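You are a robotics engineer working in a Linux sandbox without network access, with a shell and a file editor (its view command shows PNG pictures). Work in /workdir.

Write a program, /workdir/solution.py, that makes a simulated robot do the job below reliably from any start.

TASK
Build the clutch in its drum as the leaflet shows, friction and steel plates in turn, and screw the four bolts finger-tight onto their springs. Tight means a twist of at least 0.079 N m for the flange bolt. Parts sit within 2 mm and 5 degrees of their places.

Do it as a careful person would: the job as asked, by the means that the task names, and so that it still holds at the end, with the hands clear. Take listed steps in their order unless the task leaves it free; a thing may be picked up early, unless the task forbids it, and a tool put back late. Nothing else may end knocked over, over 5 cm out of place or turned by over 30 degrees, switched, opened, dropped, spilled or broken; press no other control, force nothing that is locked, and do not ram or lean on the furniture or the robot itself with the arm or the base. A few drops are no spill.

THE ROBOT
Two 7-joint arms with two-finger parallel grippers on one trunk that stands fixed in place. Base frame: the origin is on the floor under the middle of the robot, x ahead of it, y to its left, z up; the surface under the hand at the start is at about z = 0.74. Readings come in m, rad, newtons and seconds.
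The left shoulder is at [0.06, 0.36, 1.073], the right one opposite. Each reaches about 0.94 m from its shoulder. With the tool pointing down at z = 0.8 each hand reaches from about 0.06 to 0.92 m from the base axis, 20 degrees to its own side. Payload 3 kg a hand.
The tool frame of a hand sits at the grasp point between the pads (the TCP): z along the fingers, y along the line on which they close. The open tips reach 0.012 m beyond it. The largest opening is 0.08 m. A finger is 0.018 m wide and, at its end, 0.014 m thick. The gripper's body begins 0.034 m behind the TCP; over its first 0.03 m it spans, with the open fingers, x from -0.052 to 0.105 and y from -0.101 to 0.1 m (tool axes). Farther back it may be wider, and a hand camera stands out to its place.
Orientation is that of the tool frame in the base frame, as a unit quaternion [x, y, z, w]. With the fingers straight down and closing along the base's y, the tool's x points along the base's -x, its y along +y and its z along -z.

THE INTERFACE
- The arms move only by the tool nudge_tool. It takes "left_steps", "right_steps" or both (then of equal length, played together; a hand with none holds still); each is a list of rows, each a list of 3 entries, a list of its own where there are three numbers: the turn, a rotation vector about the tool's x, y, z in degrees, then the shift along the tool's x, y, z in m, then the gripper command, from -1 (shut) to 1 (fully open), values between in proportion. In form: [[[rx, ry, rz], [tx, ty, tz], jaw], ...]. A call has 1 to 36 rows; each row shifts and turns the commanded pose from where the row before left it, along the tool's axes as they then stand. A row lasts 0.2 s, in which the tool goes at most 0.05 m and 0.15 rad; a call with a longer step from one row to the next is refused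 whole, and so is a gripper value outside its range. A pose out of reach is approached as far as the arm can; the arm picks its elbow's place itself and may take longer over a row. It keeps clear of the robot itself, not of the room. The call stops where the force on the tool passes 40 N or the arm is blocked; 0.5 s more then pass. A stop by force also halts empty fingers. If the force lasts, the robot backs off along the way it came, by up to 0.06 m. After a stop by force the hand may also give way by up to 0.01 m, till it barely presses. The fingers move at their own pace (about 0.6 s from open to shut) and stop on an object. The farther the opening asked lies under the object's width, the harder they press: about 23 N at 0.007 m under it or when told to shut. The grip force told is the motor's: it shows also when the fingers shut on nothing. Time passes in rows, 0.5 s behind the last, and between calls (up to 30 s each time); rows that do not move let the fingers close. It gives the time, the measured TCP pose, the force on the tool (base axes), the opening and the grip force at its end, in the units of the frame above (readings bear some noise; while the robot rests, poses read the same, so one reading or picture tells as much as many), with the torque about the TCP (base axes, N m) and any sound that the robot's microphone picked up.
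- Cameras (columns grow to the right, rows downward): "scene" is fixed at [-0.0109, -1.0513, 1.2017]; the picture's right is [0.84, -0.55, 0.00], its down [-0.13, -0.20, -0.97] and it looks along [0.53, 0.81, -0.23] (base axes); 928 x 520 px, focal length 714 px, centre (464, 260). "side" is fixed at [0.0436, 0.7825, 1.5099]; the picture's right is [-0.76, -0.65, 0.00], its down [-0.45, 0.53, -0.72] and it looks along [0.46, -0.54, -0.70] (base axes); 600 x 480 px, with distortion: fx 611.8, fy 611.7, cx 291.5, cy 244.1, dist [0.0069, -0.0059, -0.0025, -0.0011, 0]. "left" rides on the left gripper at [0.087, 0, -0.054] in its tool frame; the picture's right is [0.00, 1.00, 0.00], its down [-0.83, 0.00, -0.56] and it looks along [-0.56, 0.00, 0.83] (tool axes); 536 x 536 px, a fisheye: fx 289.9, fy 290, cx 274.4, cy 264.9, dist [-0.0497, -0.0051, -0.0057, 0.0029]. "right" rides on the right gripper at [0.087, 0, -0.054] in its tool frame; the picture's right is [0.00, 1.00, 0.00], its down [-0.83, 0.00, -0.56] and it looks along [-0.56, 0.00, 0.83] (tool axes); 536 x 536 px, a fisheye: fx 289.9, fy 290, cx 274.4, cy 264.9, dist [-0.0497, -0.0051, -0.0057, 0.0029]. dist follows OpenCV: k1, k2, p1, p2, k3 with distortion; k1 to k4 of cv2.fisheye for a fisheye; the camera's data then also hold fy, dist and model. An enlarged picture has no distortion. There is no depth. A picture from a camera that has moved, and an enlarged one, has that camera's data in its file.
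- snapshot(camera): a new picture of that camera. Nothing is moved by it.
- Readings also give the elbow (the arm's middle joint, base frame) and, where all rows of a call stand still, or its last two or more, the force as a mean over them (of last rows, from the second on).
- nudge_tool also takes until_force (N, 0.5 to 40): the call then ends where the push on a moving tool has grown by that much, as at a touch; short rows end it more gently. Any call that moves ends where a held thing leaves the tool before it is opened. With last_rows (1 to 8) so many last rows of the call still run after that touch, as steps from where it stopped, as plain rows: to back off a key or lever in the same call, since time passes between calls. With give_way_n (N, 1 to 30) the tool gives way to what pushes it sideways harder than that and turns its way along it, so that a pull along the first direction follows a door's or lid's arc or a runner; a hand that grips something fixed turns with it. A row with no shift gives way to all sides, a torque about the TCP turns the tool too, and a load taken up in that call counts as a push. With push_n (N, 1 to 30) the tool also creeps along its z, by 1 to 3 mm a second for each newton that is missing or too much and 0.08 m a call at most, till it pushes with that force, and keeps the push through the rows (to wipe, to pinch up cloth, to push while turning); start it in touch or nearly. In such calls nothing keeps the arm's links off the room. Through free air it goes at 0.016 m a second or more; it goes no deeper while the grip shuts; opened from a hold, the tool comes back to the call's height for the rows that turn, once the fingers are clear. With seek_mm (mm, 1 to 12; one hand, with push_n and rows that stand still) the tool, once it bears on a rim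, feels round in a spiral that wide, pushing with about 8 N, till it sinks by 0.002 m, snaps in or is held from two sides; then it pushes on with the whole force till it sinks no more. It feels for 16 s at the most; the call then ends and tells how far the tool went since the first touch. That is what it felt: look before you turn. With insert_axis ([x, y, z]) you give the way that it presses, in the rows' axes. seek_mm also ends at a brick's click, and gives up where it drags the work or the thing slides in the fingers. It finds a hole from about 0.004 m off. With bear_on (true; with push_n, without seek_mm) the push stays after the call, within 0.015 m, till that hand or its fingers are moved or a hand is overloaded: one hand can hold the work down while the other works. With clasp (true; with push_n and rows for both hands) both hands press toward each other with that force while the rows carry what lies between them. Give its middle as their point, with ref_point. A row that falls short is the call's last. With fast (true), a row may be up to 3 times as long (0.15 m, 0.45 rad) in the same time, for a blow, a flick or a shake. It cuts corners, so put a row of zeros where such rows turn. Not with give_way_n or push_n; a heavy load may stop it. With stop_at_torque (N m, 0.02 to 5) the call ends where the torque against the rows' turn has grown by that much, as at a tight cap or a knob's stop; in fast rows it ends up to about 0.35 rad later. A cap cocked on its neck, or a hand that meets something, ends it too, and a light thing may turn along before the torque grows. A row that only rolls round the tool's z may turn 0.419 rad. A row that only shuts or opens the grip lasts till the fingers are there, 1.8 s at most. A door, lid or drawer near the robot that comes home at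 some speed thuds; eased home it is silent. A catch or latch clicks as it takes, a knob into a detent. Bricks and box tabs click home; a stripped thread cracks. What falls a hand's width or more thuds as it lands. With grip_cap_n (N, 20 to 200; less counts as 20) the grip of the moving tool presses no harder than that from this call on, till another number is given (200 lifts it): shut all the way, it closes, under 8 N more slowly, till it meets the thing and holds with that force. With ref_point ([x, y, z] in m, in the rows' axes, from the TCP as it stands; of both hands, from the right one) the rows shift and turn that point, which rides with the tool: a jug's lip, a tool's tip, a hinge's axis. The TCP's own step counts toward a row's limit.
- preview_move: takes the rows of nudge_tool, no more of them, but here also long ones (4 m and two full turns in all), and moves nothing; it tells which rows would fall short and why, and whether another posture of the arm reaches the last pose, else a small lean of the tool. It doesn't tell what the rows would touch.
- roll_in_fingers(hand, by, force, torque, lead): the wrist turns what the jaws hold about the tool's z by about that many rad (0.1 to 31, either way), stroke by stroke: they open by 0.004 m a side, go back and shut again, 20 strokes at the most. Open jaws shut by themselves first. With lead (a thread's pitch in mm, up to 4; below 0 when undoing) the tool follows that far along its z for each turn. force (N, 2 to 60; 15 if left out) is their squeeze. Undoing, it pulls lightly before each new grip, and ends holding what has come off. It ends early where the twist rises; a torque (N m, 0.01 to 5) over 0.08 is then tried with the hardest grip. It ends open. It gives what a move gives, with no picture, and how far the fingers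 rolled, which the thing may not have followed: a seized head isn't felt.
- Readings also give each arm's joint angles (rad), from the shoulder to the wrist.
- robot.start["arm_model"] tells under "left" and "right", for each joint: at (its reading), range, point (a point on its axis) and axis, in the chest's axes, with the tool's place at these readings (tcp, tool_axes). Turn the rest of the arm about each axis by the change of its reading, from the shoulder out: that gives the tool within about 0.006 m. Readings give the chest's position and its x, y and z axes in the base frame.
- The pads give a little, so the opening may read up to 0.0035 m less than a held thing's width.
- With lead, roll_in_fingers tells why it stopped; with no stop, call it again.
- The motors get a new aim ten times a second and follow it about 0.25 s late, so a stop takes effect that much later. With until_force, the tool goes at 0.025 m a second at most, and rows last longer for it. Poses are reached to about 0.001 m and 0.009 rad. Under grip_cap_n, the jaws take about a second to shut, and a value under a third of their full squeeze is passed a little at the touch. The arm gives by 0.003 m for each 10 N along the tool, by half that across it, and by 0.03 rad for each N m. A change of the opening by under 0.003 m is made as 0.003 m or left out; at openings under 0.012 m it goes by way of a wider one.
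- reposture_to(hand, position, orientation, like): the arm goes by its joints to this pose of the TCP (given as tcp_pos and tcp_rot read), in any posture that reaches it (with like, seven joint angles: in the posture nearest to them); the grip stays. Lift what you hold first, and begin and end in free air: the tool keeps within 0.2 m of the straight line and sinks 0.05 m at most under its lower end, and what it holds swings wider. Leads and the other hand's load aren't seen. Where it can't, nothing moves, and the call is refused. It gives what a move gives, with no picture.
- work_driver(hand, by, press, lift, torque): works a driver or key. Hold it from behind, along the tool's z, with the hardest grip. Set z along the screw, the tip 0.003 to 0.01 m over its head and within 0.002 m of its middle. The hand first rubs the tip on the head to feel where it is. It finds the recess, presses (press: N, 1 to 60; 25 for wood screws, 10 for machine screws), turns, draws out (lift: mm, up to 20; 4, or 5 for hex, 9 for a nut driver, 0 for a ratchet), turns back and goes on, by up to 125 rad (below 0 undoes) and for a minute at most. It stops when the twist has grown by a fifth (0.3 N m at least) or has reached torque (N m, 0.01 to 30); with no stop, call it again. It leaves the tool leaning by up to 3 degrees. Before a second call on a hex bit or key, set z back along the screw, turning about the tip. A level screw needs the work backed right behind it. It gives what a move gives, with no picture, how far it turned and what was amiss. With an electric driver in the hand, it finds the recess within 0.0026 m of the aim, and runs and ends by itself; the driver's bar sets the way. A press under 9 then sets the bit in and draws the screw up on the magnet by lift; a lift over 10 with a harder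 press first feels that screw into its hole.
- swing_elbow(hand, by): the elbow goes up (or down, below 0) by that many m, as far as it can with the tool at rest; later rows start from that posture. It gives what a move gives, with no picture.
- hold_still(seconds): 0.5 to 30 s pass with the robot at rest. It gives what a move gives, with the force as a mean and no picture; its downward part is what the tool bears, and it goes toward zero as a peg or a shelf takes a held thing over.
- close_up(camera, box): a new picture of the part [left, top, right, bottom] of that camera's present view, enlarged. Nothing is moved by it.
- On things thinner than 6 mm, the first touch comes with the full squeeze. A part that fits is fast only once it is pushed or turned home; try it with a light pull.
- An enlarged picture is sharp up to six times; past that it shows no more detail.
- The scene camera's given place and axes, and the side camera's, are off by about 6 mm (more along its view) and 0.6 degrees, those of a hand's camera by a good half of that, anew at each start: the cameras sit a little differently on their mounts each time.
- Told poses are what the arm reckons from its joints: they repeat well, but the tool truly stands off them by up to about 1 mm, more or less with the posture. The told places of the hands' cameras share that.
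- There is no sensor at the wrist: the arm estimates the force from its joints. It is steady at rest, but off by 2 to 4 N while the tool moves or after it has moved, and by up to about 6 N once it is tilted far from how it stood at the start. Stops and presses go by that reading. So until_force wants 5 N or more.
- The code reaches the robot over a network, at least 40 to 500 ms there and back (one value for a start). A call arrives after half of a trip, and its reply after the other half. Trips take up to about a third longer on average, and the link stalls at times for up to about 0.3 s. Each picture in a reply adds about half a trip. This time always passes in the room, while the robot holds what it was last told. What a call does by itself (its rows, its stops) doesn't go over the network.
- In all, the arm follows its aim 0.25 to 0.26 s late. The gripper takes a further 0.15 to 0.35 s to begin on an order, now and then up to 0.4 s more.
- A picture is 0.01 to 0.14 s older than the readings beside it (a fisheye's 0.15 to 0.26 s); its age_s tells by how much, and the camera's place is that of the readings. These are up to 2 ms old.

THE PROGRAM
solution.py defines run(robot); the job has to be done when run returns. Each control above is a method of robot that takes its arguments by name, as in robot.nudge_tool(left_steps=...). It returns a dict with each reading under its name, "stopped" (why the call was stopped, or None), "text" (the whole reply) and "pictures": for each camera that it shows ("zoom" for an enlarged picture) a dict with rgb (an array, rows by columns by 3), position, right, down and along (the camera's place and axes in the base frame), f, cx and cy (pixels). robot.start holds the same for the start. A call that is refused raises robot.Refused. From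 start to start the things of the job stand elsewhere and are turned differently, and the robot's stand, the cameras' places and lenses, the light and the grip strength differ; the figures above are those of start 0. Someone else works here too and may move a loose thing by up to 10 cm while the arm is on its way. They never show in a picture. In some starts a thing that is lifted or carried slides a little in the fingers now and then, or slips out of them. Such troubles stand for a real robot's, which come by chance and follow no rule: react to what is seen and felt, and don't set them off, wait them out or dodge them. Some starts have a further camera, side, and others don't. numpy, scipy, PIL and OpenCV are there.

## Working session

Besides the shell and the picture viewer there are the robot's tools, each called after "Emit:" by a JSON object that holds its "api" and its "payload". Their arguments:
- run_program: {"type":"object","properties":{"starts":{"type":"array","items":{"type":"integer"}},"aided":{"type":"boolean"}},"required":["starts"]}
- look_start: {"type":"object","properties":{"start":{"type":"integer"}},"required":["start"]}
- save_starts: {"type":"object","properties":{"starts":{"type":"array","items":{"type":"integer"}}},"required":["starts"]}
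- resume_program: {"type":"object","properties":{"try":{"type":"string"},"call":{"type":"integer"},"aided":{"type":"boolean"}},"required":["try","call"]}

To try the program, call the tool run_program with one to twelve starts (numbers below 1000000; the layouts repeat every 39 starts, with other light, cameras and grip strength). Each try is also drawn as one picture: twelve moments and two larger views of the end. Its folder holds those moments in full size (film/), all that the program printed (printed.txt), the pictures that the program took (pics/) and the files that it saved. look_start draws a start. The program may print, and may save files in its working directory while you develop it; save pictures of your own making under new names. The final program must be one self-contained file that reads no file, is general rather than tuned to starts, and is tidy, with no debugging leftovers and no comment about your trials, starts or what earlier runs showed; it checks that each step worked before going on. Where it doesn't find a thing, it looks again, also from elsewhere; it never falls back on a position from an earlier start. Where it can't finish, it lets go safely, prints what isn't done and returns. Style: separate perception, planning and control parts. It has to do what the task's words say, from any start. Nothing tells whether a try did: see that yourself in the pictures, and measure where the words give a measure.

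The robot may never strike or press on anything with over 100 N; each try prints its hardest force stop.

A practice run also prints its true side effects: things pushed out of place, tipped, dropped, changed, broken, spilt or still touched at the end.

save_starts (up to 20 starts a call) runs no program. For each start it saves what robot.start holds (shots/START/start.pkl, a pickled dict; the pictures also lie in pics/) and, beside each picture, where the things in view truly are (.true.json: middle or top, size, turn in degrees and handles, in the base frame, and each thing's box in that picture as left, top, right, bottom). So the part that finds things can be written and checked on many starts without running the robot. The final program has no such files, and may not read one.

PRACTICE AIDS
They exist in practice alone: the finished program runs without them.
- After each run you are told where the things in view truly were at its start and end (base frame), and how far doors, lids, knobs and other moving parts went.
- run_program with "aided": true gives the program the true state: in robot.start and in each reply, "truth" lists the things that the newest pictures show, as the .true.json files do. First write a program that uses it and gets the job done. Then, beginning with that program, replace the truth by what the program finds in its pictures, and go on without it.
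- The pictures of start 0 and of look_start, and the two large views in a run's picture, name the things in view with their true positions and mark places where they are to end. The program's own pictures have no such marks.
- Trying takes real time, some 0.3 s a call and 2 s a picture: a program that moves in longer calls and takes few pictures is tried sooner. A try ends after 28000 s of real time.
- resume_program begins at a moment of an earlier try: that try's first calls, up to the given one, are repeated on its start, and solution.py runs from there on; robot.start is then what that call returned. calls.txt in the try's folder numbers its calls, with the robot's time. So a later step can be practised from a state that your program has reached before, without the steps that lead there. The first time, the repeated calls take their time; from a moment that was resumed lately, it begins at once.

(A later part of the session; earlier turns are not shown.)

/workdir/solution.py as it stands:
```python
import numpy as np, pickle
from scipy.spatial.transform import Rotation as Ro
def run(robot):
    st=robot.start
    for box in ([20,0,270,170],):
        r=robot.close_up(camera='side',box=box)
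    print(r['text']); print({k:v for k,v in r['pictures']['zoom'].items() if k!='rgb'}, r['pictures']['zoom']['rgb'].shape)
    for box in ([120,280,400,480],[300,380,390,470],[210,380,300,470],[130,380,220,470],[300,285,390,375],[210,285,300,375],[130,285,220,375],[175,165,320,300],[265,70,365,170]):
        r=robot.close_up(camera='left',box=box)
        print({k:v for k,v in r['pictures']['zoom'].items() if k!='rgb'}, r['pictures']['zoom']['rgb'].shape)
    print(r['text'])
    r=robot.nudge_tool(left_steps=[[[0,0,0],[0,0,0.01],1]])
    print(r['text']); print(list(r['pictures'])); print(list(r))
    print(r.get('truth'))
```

```bash
cd /workdir && ls -R runs | head -60; head -c 5000 runs/003_start0/printed.txt; cat runs/003_start0/calls.txt
```

```text
runs:
003_start0

runs/003_start0:
calls.txt
film
film.png
pics
printed.txt
solution.py

runs/003_start0/film:
00_0s.png
01_0s.png
02_0s.png
03_5s.png
04_5s.png
05_5s.png
06_5s.png
07_5s.png
08_5s.png
09_5s.png
10_5s.png
11_5s.png

runs/003_start0/pics:
000_left.json
000_left.png
000_right.json
000_right.png
000_scene.json
000_scene.png
000_side.json
000_side.png
001_zoom.json
001_zoom.png
002_zoom.json
002_zoom.png
003_zoom.json
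003_zoom.png
004_zoom.json
004_zoom.png
005_zoom.json
005_zoom.png
006_zoom.json
006_zoom.png
007_zoom.json
007_zoom.png
008_zoom.json
008_zoom.png
009_zoom.json
009_zoom.png
010_zoom.json
010_zoom.png
2.41 times; it has an f, cx and cy of its own
{'position': array([0.0436, 0.7825, 1.5099]), 'right': array([-0.76  , -0.6499,  0.    ]), 'down': array([-0.4542,  0.5312, -0.7152]), 'along': array([ 0.4648, -0.5436, -0.6989]), 'f': 1472.3, 'cx': 651.1, 'cy': 600.3, 'age_s': 0.123} (479, 600, 3)
{'position': array([0.5531, 0.1891, 1.1137]), 'right': array([1.03e-02, 1.00e+00, 3.00e-04]), 'down': array([ 0.8252, -0.0086,  0.5648]), 'along': array([ 0.5647, -0.0056, -0.8252]), 'f': 363.2, 'cx': 305.1, 'cy': 45.7, 'age_s': 0.19} (536, 536, 3)
{'position': array([0.5531, 0.1891, 1.1137]), 'right': array([1.02e-02, 1.00e+00, 3.00e-04]), 'down': array([ 0.8252, -0.0086,  0.5647]), 'along': array([ 0.5646, -0.0056, -0.8253]), 'f': 961.5, 'cx': -43.8, 'cy': -408.5, 'age_s': 0.194} (536, 536, 3)
{'position': array([0.5531, 0.1891, 1.1136]), 'right': array([1.02e-02, 1.00e+00, 3.00e-04]), 'down': array([ 0.8253, -0.0086,  0.5647]), 'along': array([ 0.5646, -0.0056, -0.8253]), 'f': 1086.3, 'cx': 363.4, 'cy': -460.4, 'age_s': 0.184} (536, 536, 3)
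{'position': array([0.5531, 0.1891, 1.1137]), 'right': array([1.02e-02, 1.00e+00, 3.00e-04]), 'down': array([ 0.8252, -0.0086,  0.5647]), 'along': array([ 0.5646, -0.0056, -0.8253]), 'f': 870.3, 'cx': 676.6, 'cy': -373.9, 'age_s': 0.184} (536, 536, 3)
{'position': array([0.5531, 0.1891, 1.1137]), 'right': array([1.02e-02, 1.00e+00, 3.00e-04]), 'down': array([ 0.8252, -0.0086,  0.5647]), 'along': array([ 0.5646, -0.0056, -0.8253]), 'f': 1469.1, 'cx': -130.5, 'cy': -100.9, 'age_s': 0.171} (536, 536, 3)
{'position': array([0.5531, 0.1891, 1.1137]), 'right': array([1.02e-02, 1.00e+00, 3.00e-04]), 'down': array([ 0.8252, -0.0086,  0.5647]), 'along': array([ 0.5646, -0.0056, -0.8253]), 'f': 1571.2, 'cx': 383.0, 'cy': -109.8, 'age_s': 0.195} (536, 536, 3)
{'position': array([0.5531, 0.1891, 1.1137]), 'right': array([1.02e-02, 1.00e+00, 3.00e-04]), 'down': array([ 0.8252, -0.0086,  0.5647]), 'along': array([ 0.5646, -0.0056, -0.8253]), 'f': 1335.4, 'cx': 790.5, 'cy': -80.7, 'age_s': 0.195} (536, 536, 3)
{'position': array([0.5531, 0.1891, 1.1137]), 'right': array([1.02e-02, 1.00e+00, 3.00e-04]), 'down': array([ 0.8252, -0.0086,  0.5647]), 'along': array([ 0.5646, -0.0056, -0.8253]), 'f': 984.1, 'cx': 371.9, 'cy': 392.0, 'age_s': 0.182} (536, 536, 3)
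{'position': array([0.5531, 0.1891, 1.1137]), 'right': array([1.02e-02, 1.00e+00, 3.00e-04]), 'down': array([ 0.8252, -0.0086,  0.5647]), 'along': array([ 0.5646, -0.0056, -0.8253]), 'f': 1011.4, 'cx': 83.0, 'cy': 881.3, 'age_s': 0.185} (536, 536, 3)
3.49 times; it has an f, cx and cy of its own
time: 5.0
left_tcp_pos: [0.6401, 0.1875, 1.0504]
left_tcp_rot: [0.004, 1.0, 0.001, 0.002]
left_wrist_force: [-0.2, -0.9, 1.4]
left_torque: [-0.03, -0.08, 0.02]
left_finger_gap: 0.0799
left_grasp_force: 0.2
left_joint angles: [0.201, 0.188, 0.094, 1.881, -0.023, 1.07, 0.295]
left_elbow: [0.1961, 0.3238, 1.3678]
right_tcp_pos: [0.555, -0.3098, 1.0562]
right_tcp_rot: [0.0, 1.0, 0.0, 0.0]
right_wrist_force: [-0.1, 0.0, 0.1]
right_torque: [0.0, 0.0, 0.01]
right_finger_gap: 0.0799
right_grasp_force: 0.1
right_joint angles: [0.042, -0.131, 0.058, 2.262, 0.009, 1.012, 0.094]
right_elbow: [0.0999, -0.354, 1.397]
left joints allow a turn about the tool's z of: [4.014, -1.745]
chest position: [-0.0001, -0.0001, 1.073]
chest axes: [[1.0, 0.0, 0.0001], [0.0, 1.0, 0.0], [-0.0001, 0.0, 1.0]]
[]
['stopped', 'text', 'time', 'left_tcp_pos', 'left_tcp_rot', 'left_wrist_force', 'left_torque', 'left_finger_gap', 'left_grasp_force', 'left_joint angles', 'left_elbow', 'right_tcp_pos', 'right_tcp_rot', 'right_wrist_force', 'right_torque', 'right_finger_gap', 'right_grasp_force', 'right_joint angles', 'right_elbow', "left joints allow a turn about the tool's z of", 'chest position', 'chest axes', 'truth', 'pictures']
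[{'name': 'splined hub', 'centre': [0.581, 0.235, 0.763], 'size': [0.108, 0.108, 0.047], 'yaw': -86.0, 'tilt': 0, 'foot_top_z': [0.74, 0.787]}, {'name': 'brown friction plate', 'centre': [0.547, 0.416, 0.758], 'size': [0.124, 0.124, 0.003], 'yaw': -97.0, 'tilt': 0, 'foot_top_z': [0.757, 0.76]}, {'name': 'steel plate', 'centre': [0.606, -0.085, 0.758], 'size': [0.109, 0.109, 0.002], 'yaw': -85.0, 'tilt': 0, 'foot_top_z': [0.757, 0.759]}, {'name': 'brown friction plate', 'centre': [0.566, 0.562, 0.758], 'size': [0.124, 0.124, 0.003], 'yaw': -83.0, 'tilt': 0, 'foot_top_z': [0.757, 0.76]}, {'name': 'steel plate', 'centre': [0.606, -0.225, 0.758], 'size': [0.109, 0.109, 0.002], 'yaw': -75.0, 'tilt': 0, 'foot_top_z': [0.757, 0.759]}, {'name': 'brown friction plate', 'centre': [0.697, 0.396, 0.758], 'size': [0.124, 0.124, 0.003], 'yaw': -69.0, 'tilt': 0, 'foot_top_z': [0.757, 0.76]}, {'name': 'steel plate', 'centre': [0.758, -0.085, 0.758], 'size': [0.109, 0.109, 0.002], 'yaw': -65.0, 'tilt': 0, 'foot_top_z': [0.757, 0.759]}, {'name': 'brown friction plate', 'centre': [0.716, 0.543, 0.758], 'size': [0.124, 0.124, 0.003], 'yaw': -55.0, 'tilt': 0, 'foot_top_z': [0.757, 01 0.2 s close_up
2 0.8 s close_up
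3 1.1 s close_up
4 1.5 s close_up
5 1.9 s close_up
6 2.4 s close_up
7 2.7 s close_up
8 3.1 s close_up
9 3.6 s close_up
10 3.9 s close_up
11 5.0 s nudge_tool
```

```bash
cd /workdir && cat > mont.py <<'E'
#!/usr/bin/env python3
# usage: mont.py out cols size [-r] files...
import sys
from PIL import Image, ImageDraw
a=sys.argv[1:]
out,cols,size=a[0],int(a[1]),int(a[2]); fs=a[3:]
rot=False
if fs[0]=='-r': rot=True; fs=fs[1:]
rows=(len(fs)+cols-1)//cols
W=Image.new('RGB',(cols*size,rows*size))
for i,f in enumerate(fs):
    im=Image.open(f).convert('RGB')
    if rot: im=im.rotate(180)
    k=size/max(im.size); im=im.resize((int(im.width*k),int(im.height*k)),Image.LANCZOS)
    ImageDraw.Draw(im).text((3,3),f.split('/')[-1][:-4],fill=(255,255,0))
    W.paste(im,(i%cols*size,i//cols*size))
W.save(out)
E
P=runs/003_start0/pics; python3 mont.py /tmp/a.png 3 536 -r $P/00[3-8]_zoom.png $P/002_zoom.png $P/009_zoom.png $P/010_zoom.png
```

```text
(no output)
```

View /tmp/a.png

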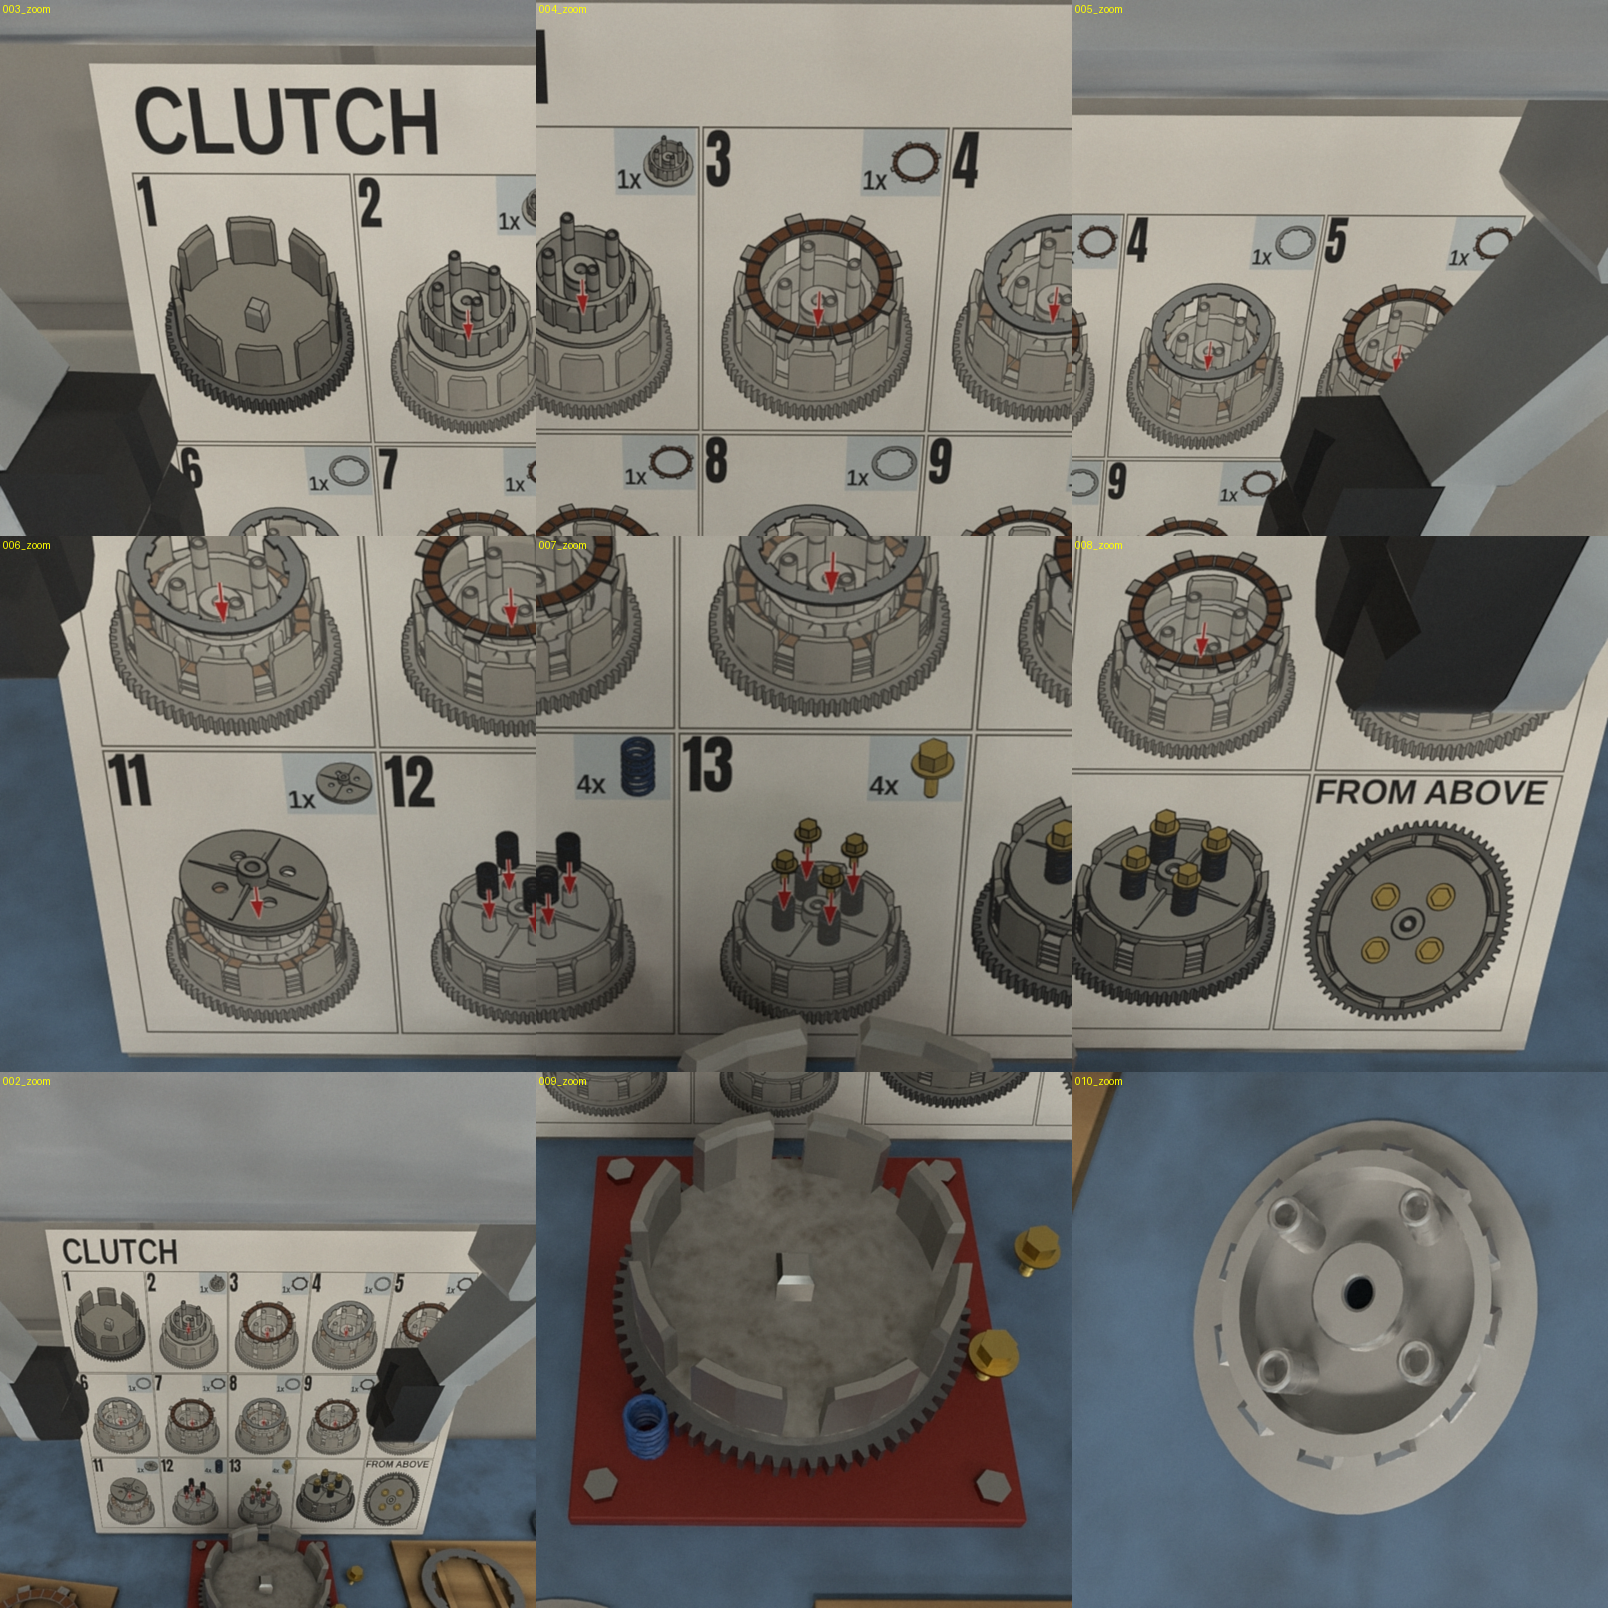

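```bash
cd /workdir && python3 - <<'E'
import pickle,numpy as np
np.set_printoptions(precision=4,suppress=True,linewidth=200)
for s in range(0,39,5):
    d=pickle.load(open(f'shots/{s}/start.pkl','rb'))
    for h in('left','right'):
        m=d['arm_model'][h]; R=np.array(m['tool_axes']).T; p=np.array(d[h+'_tcp_pos']); c=d['pictures'][h]
        print(s,h,R.T@(c['position']-p),R.T@c['along'],R.T@c['right'],c['f'],c['fy'],c['cx'],c['cy'],c['dist'],c['rgb'].shape)
E
python3 -c "import cv2,scipy,numpy;print(cv2.__version__,scipy.__version__,numpy.__version__, hasattr(cv2,'SIFT_create'))"; pip list 2>/dev/null
```

```text
0 left [ 0.087   0.0009 -0.0536] [-0.562  -0.0014  0.8272] [-0.0014  1.0001  0.0008] 289.9 290.0 274.4 264.9 [-0.0497 -0.0051 -0.0057  0.0029] (536, 536, 3)
0 right [ 0.0866  0.0001 -0.0537] [-0.5622 -0.0013  0.827 ] [-0.0013  1.      0.0007] 289.9 290.0 274.4 264.9 [-0.0497 -0.0051 -0.0057  0.0029] (536, 536, 3)
5 left [ 0.0859 -0.0008 -0.0536] [-0.5634 -0.0006  0.8261] [-0.0001  1.      0.0007] 289.9 290.0 274.4 264.9 [-0.0497 -0.0051 -0.0057  0.0029] (536, 536, 3)
5 right [ 0.0865 -0.0004 -0.054 ] [-0.5637 -0.0001  0.8259] [0.     1.     0.0001] 289.9 290.0 274.4 264.9 [-0.0497 -0.0051 -0.0057  0.0029] (536, 536, 3)
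10 left [ 0.0859 -0.0006 -0.0534] [-0.5626 -0.0008  0.8268] [0.0001 1.     0.0012] 289.9 290.0 274.4 264.9 [-0.0497 -0.0051 -0.0057  0.0029] (536, 536, 3)
10 right [ 0.0867 -0.0001 -0.0537] [-0.5623 -0.001   0.8269] [0.0001 1.     0.0014] 289.9 290.0 274.4 264.9 [-0.0497 -0.0051 -0.0057  0.0029] (536, 536, 3)
15 left [ 0.086  -0.0004 -0.0535] [-0.5636  0.0015  0.8261] [ 0.0021  1.     -0.0004] 289.9 290.0 274.4 264.9 [-0.0497 -0.0051 -0.0057  0.0029] (536, 536, 3)
15 right [ 0.0867 -0.0002 -0.0537] [-0.5634  0.0015  0.8262] [ 0.0019  1.     -0.0005] 289.9 290.0 274.4 264.9 [-0.0497 -0.0051 -0.0057  0.0029] (536, 536, 3)
20 left [ 0.0868  0.001  -0.0531] [-0.5623  0.0022  0.8269] [ 0.0015  1.     -0.0017] 289.9 290.0 274.4 264.9 [-0.0497 -0.0051 -0.0057  0.0029] (536, 536, 3)
20 right [ 0.0867 -0.     -0.0539] [-0.5625  0.002   0.8268] [ 0.0012  1.     -0.0016] 289.9 290.0 274.4 264.9 [-0.0497 -0.0051 -0.0057  0.0029] (536, 536, 3)
25 left [ 0.086  -0.0007 -0.0534] [-0.5629  0.0006  0.8266] [ 0.0006  1.     -0.0003] 289.9 290.0 274.4 264.9 [-0.0497 -0.0051 -0.0057  0.0029] (536, 536, 3)
25 right [ 0.0865  0.0001 -0.0537] [-0.563   0.0008  0.8265] [ 0.0008  1.     -0.0003] 289.9 290.0 274.4 264.9 [-0.0497 -0.0051 -0.0057  0.0029] (536, 536, 3)
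30 left [ 0.0861 -0.0008 -0.0536] [-0.5631 -0.0006  0.8264] [-0.0014  1.     -0.0003] 289.9 290.0 274.4 264.9 [-0.0497 -0.0051 -0.0057  0.0029] (536, 536, 3)
30 right [ 0.0865 -0.0002 -0.0538] [-0.5629 -0.0007  0.8265] [-0.0015  1.     -0.0002] 289.9 290.0 274.4 264.9 [-0.0497 -0.0051 -0.0057  0.0029] (536, 536, 3)
35 left [ 0.0874  0.0003 -0.0535] [-0.5621  0.0009  0.827 ] [0.0016 1.     0.    ] 289.9 290.0 274.4 264.9 [-0.0497 -0.0051 -0.0057  0.0029] (536, 536, 3)
35 right [ 0.0869 -0.0002 -0.0536] [-0.562   0.0009  0.8272] [ 0.0014  1.     -0.0001] 289.9 290.0 274.4 264.9 [-0.0497 -0.0051 -0.0057  0.0029] (536, 536, 3)
4.12.0 1.16.1 2.3.5 True
```

```bash
mkdir -p /workdir/dev && cd /workdir && cat > dev/xlib.py <<'E'
import numpy as np, pickle, cv2
from scipy.spatial.transform import Rotation as Ro
np.set_printoptions(precision=4,suppress=True,linewidth=200)
DOWN=np.diag([-1.,1.,-1.])
CAM_P=np.array([0.0866,0,-0.0537])
CAM_R=np.array([[0,1,0],[-0.8266,0,-0.5628],[-0.5628,0,0.8266]]).T
def rz(a): return Ro.from_rotvec([0,0,a]).as_matrix()
def rv(v): return Ro.from_rotvec(v).as_matrix()
class Arm:
    def __init__(s,robot,side):
        s.robot=robot; s.side=side; s.r=robot.start; s.jaw=1.0; s.log=[]
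    @property
    def p(s): return np.array(s.r[s.side+'_tcp_pos'])
    @property
    def R(s): return Ro.from_quat(s.r[s.side+'_tcp_rot']).as_matrix()
    def rows(s,p0,R0,p,R,step=0.04,turn=0.14):
        w=Ro.from_matrix(R0.T@R).as_rotvec()
        n=int(max(1,np.ceil(np.linalg.norm(p-p0)/step),np.ceil(np.linalg.norm(w)/turn)))
        return [[list(map(float,np.degrees(w/n))),list(map(float,(R0@rv(w*i/n)).T@(p-p0)/n)),s.jaw] for i in range(n)]
    def go(s,p,R=None,step=0.04,**kw):
        R=s.R if R is None else R
        rows=s.rows(s.p,s.R,np.array(p,float),R,step)
        for i in range(0,len(rows),36):
            s.raw(rows[i:i+36],**kw)
        print('go',s.side,np.array(p),'err',(s.p-p)*1000,np.degrees(Ro.from_matrix(R.T@s.R).as_rotvec()),s.r['stopped'],s.r[s.side+'_wrist_force'],s.r[s.side+'_joint angles'])
    def raw(s,rows,**kw):
        s.r=s.robot.nudge_tool(**{s.side+'_steps':rows},**kw)
        return s.r
    def grip(s,w,**kw):
        s.jaw=float(w/0.04-1); s.raw([[[0,0,0],[0,0,0],s.jaw]]*2,**kw)
        print('grip',w,s.r[s.side+'_finger_gap'],s.r[s.side+'_grasp_force'],s.r[s.side+'_wrist_force'],s.r['stopped'])
    def view(s,target,dist,yaw,pitch=0.0,ray=None):
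        R=rz(np.radians(yaw))@DOWN@rv([0,np.radians(pitch),0])
        d=CAM_R[:,2] if ray is None else np.array([-np.sin(np.radians(ray)),0,np.cos(np.radians(ray))])
        s.go(np.array(target)-R@(CAM_P+d*dist),R)
    def pix(s,P):
        c=s.robot.start['pictures'][s.side]
        X=((np.atleast_2d(P)-s.p)@s.R-CAM_P)@CAM_R
        r=np.hypot(X[:,0],X[:,1])+1e-12; th=np.arctan2(r,X[:,2]); k=c['dist']
        td=th*(1+k[0]*th**2+k[1]*th**4+k[2]*th**6+k[3]*th**8)
        return np.c_[c['cx']+c['f']*td*X[:,0]/r,c['cy']+c['fy']*td*X[:,1]/r]
    def zoom(s,name,target,rad,h=0.01):
        a=np.linspace(0,6.28,24)
        P=np.vstack([np.c_[np.cos(a)*rad,np.sin(a)*rad,a*0+z] for z in(-h,h)])+target
        u=s.pix(P); b=np.clip(np.r_[u.min(0),u.max(0)],0,535)
        return s.box(name,[int(x) for x in b])
    def box(s,name,b):
        r=s.robot.close_up(camera=s.side,box=b)
        return s.keep(name,r['pictures']['zoom'],box=b)
    def snap(s,name):
        r=s.robot.snapshot(camera=s.side)
        return s.keep(name,r['pictures'][s.side])
    def keep(s,name,pic,**kw):
        d=dict(pic,p=s.p,R=s.R,q=s.r[s.side+'_joint angles'],gap=s.r[s.side+'_finger_gap'],**kw)
        pickle.dump(d,open(name+'.pkl','wb')); cv2.imwrite(name+'.png',pic['rgb'][...,::-1])
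        return d
def find(robot,name):
    return [t for t in robot.start['truth'] if name in t['name']]
E
cat > dev/x1.py <<'E'
def run(robot):
    L=Arm(robot,'left'); Rr=Arm(robot,'right')
    L.box('fingL',[60,335,190,465]); L.box('fingR',[365,335,495,465])
    hub=np.array(find(robot,'hub')[0]['centre'])
    for i,(yaw,pitch,ray) in enumerate([(0,0,0),(0,20,20),(-60,0,30),(60,0,30),(0,-20,34),(-100,0,30)]):
        L.view(hub,0.2,yaw,pitch,ray); L.zoom(f'hub{i}',hub,0.058,0.025)
    fp=np.array(find(robot,'friction')[0]['centre'])
    for i,(yaw,pitch,ray) in enumerate([(0,20,20),(60,0,30),(0,-20,34)]):
        L.view(fp,0.2,yaw,pitch,ray); L.zoom(f'fp{i}',fp,0.066,0.005)
    dr=np.array([0.765,0.14,0.78])
    for i,(yaw,pitch,ray) in enumerate([(0,0,10),(-60,0,25),(60,0,30),(0,-20,34)]):
        L.view(dr,0.22,yaw,pitch,ray); L.zoom(f'drum{i}',dr,0.085,0.03)
    sp=np.array([0.459, 0.087, 0.753])
    for i,(yaw,pitch,ray) in enumerate([(0,0,0),(0,-20,34),(-60,0,30)]):
        L.view(sp,0.15,yaw,pitch,ray); L.zoom(f'spr{i}',sp,0.016,0.016)
    L.go([0.55,0.3,1.0],DOWN)
    L.grip(0); L.box('fingC',[200,335,360,495]);L.snap('closed')
    sp=np.array(find(robot,'steel')[1]['centre'])
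    for i,(yaw,pitch,ray) in enumerate([(0,20,20),(60,0,30),(0,-20,34)]):
        Rr.view(sp,0.2,yaw,pitch,ray); Rr.zoom(f'sp{i}',sp,0.06,0.005)
    sp=np.array(find(robot,'pressure')[0]['centre'])
    for i,(yaw,pitch,ray) in enumerate([(0,0,25),(50,0,34),(-50,0,34),(0,-30,34)]):
        Rr.view(sp,0.2,yaw,pitch,ray); Rr.zoom(f'pp{i}',sp,0.058,0.015)
    sp=np.array(find(robot,'lifter')[0]['centre'])
    for i,(yaw,pitch,ray) in enumerate([(0,0,0),(0,-30,34),(60,0,30)]):
        Rr.view(sp,0.16,yaw,pitch,ray); Rr.zoom(f'pin{i}',sp,0.016,0.016); 
        if i==1: Rr.snap('pinall')
E
cat dev/xlib.py dev/x1.py > solution.py
```

```text
(no output)
```

Emit:
{"api": "run_program", "payload": {"starts": [0], "aided": true}}

```text
start 0: the program ran to its end; ended at 83 s after 59 calls; force stops 0; side effects: none; picture: runs/004_start0/film.png
truly, at the start (base frame, m): splined hub middle [0.581, 0.235, 0.763], turned -86.0 degrees; brown friction plate middle [0.547, 0.416, 0.758], turned -97.0 degrees; steel plate middle [0.606, -0.085, 0.758], turned -85.0 degrees; brown friction plate middle [0.566, 0.562, 0.758], turned -83.0 degrees; steel plate middle [0.606, -0.225, 0.758], turned -75.0 degrees; brown friction plate middle [0.697, 0.396, 0.758], turned -69.0 degrees; steel plate middle [0.758, -0.085, 0.758], turned -65.0 degrees; brown friction plate middle [0.716, 0.543, 0.758], turned -55.0 degrees; webbed pressure plate middle [0.843, -0.26, 0.758], turned -146.0 degrees; lifter pin middle [0.503, -0.114, 0.753], turned 84.0 degrees; blue spring middle [0.693, 0.206, 0.761], turned 157.0 degrees; blue spring middle [0.425, 0.083, 0.753], turned 82.0 degrees; blue spring middle [0.678, 0.032, 0.753], turned -164.0 degrees; blue spring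 middle [0.459, 0.087, 0.753], turned -3.0 degrees; flange bolt middle [0.774, 0.044, 0.754], turned 100.0 degrees; flange bolt middle [0.721, 0.073, 0.762], turned 90.0 degrees
truly, at the end (base frame, m): splined hub middle [0.581, 0.235, 0.763], turned -86.0 degrees; brown friction plate middle [0.547, 0.416, 0.758], turned -97.0 degrees; steel plate middle [0.606, -0.085, 0.758], turned -85.0 degrees; brown friction plate middle [0.566, 0.562, 0.758], turned -83.0 degrees; steel plate middle [0.606, -0.225, 0.758], turned -75.0 degrees; brown friction plate middle [0.697, 0.396, 0.758], turned -69.0 degrees; steel plate middle [0.758, -0.085, 0.758], turned -65.0 degrees; brown friction plate middle [0.716, 0.543, 0.758], turned -55.0 degrees; webbed pressure plate middle [0.843, -0.26, 0.758], turned -146.0 degrees; lifter pin middle [0.503, -0.114, 0.753], turned 84.0 degrees; blue spring middle [0.693, 0.206, 0.761], turned 157.0 degrees; blue spring middle [0.425, 0.083, 0.753], turned 82.0 degrees; blue spring middle [0.678, 0.032, 0.753], turned -164.0 degrees; blue spring middle [0.459, 0.087, 0.753], turned -3.0 degrees; flange bolt middle [0.774, 0.044, 0.754], turned 100.0 degrees; flange bolt middle [0.721, 0.073, 0.762], turned 90.0 degrees
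] None [-0.3, -0.5, -0.3] [0.239, 0.744, 0.126, 1.372, -0.099, 1.031, 1.442]
go left [0.6868 0.14   0.8885] err [ 0.0399 -1.3     0.8298] [ 0.2123 -0.0359  0.5442] None [0.5, -1.5, 1.3] [0.143, 0.492, 0.188, 1.995, -0.534, 0.37, 0.756]
go left [0.5456 0.087  0.8493] err [-0.8  0.2 -0.3] [ 0.     -0.1146 -0.3438] None [-0.8, -0.2, 0.0] [0.124, 0.408, 0.377, 2.194, -0.271, 0.581, 0.705]
go left [0.4374 0.087  0.8203] err [0.9087 0.4    0.4748] [0.0199 0.077  0.1128] None [1.4, -1.9, 1.5] [0.771, 0.284, -0.246, 2.525, -1.213, 0.115, 1.735]
go left [0.4648 0.077  0.8292] err [ 0.4    -0.1541 -0.2038] [0.1565 0.0419 0.2572] None [0.0, -0.6, 0.2] [0.012, 0.358, 0.548, 2.4, -0.408, 0.469, -0.152]
go left [0.55 0.3  1.  ] err [-1.7  0.3  0.8] [ 0.2292 -0.1146 -0.3438] None [-1.4, -1.1, 1.5] [-0.3, -0.084, 0.417, 2.354, 0.051, 0.862, 0.089]
grip 0 0.0 17.6 [-1.0, -0.9, 1.3] None
go right [ 0.669  -0.225   0.8779] err [0.6891 0.2    0.3804] [0.2058 0.0359 0.1526] None [-0.8, -1.0, -0.2] [0.119, 0.656, 0.099, 1.578, 0.009, 1.251, 0.206]
go right [ 0.5993 -0.2366  0.8775] err [-1.1    -0.5953 -0.2051] [ 0.2292 -0.397  -0.0015] None [1.4, -0.7, -1.1] [-0.042, 0.316, 0.262, 2.218, -0.136, 0.613, -0.73]
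go right [ 0.5439 -0.225   0.8547] err [-0.0405 -0.2    -0.1145] [0.0597 0.1898 0.3386] None [0.4, -2.1, 0.2] [0.604, 0.25, -0.37, 2.574, -0.386, 0.0, 0.651]
go right [ 0.8451 -0.26    0.8856] err [ 0.3237  2.4    -0.1616] [ 0.1146  0.4584 -0.3438] None [-0.9, -1.1, -1.0] [0.112, 1.077, 0.037, 0.85, -0.035, 1.222, 0.134]
go right [ 0.8268 -0.2793  0.8701] err [ 0.323   0.1339 -0.4075] [ 0.0969 -0.2077 -0.0546] None [0.3, 0.9, 0.8] [0.0, 0.965, 0.169, 1.11, -0.155, 1.075, -0.703]
go right [ 0.8268 -0.2407  0.8701] err [ 0.323  -0.1339 -0.9075] [-0.1523 -0.0554  0.3107] None [1.5, -1.2, -0.6] [0.223, 0.988, -0.115, 1.063, 0.108, 1.093, 0.99]
go right [ 0.7651 -0.26    0.8425] err [-0.689   0.2     1.0313] [-0.1997 -0.2689 -0.3025] None [0.1, -1.6, 1.6] [0.222, 0.686, -0.11, 1.911, -0.236, 0.024, 0.382]
go right [ 0.5896 -0.114   0.8593] err [0.8 0.5 0.9] [0.1146 0.2292 0.3438] None [0.6, -0.4, 0.5] [0.349, 0.421, 0.086, 2.089, -0.059, 0.639, 0.48]
go right [ 0.461  -0.114   0.8199] err [ 1.2592 -0.8    -0.1338] [-0.2806 -0.1285 -0.162 ] None [0.1, -1.1, 0.7] [1.653, 0.675, -1.126, 2.62, -0.812, -0.349, 1.588]
go right [ 0.5063 -0.1083  0.8379] err [-0.8    -0.0158 -0.1641] [-0.1565  0.0419 -0.1006] None [0.5, -0.6, -0.5] [-0.051, 0.367, 0.529, 2.342, -0.377, 0.513, -0.269]
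```

```bash
cd /workdir; ls runs/004_start0 | head -80 | tr '\n' ' '; D=runs/004_start0; python3 mont.py /tmp/a.png 3 536 -r $D/hub?.png $D/fp?.png;  python3 mont.py /tmp/b.png 4 500 -r $D/drum?.png $D/pp?.png $D/sp?.png $D/closed.png; python3 mont.py /tmp/c.png 3 500 -r $D/spr?.png $D/pin?.png $D/fing?.png
```

```text
calls.txt closed.pkl closed.png drum0.pkl drum0.png drum1.pkl drum1.png drum2.pkl drum2.png drum3.pkl drum3.png film film.png fingC.pkl fingC.png fingL.pkl fingL.png fingR.pkl fingR.png fp0.pkl fp0.png fp1.pkl fp1.png fp2.pkl fp2.png hub0.pkl hub0.png hub1.pkl hub1.png hub2.pkl hub2.png hub3.pkl hub3.png hub4.pkl hub4.png hub5.pkl hub5.png pics pin0.pkl pin0.png pin1.pkl pin1.png pin2.pkl pin2.png pinall.pkl pinall.png pp0.pkl pp0.png pp1.pkl pp1.png pp2.pkl pp2.png pp3.pkl pp3.png printed.txt solution.py sp0.pkl sp0.png sp1.pkl sp1.png sp2.pkl sp2.png spr0.pkl spr0.png spr1.pkl spr1.png spr2.pkl spr2.png 
```

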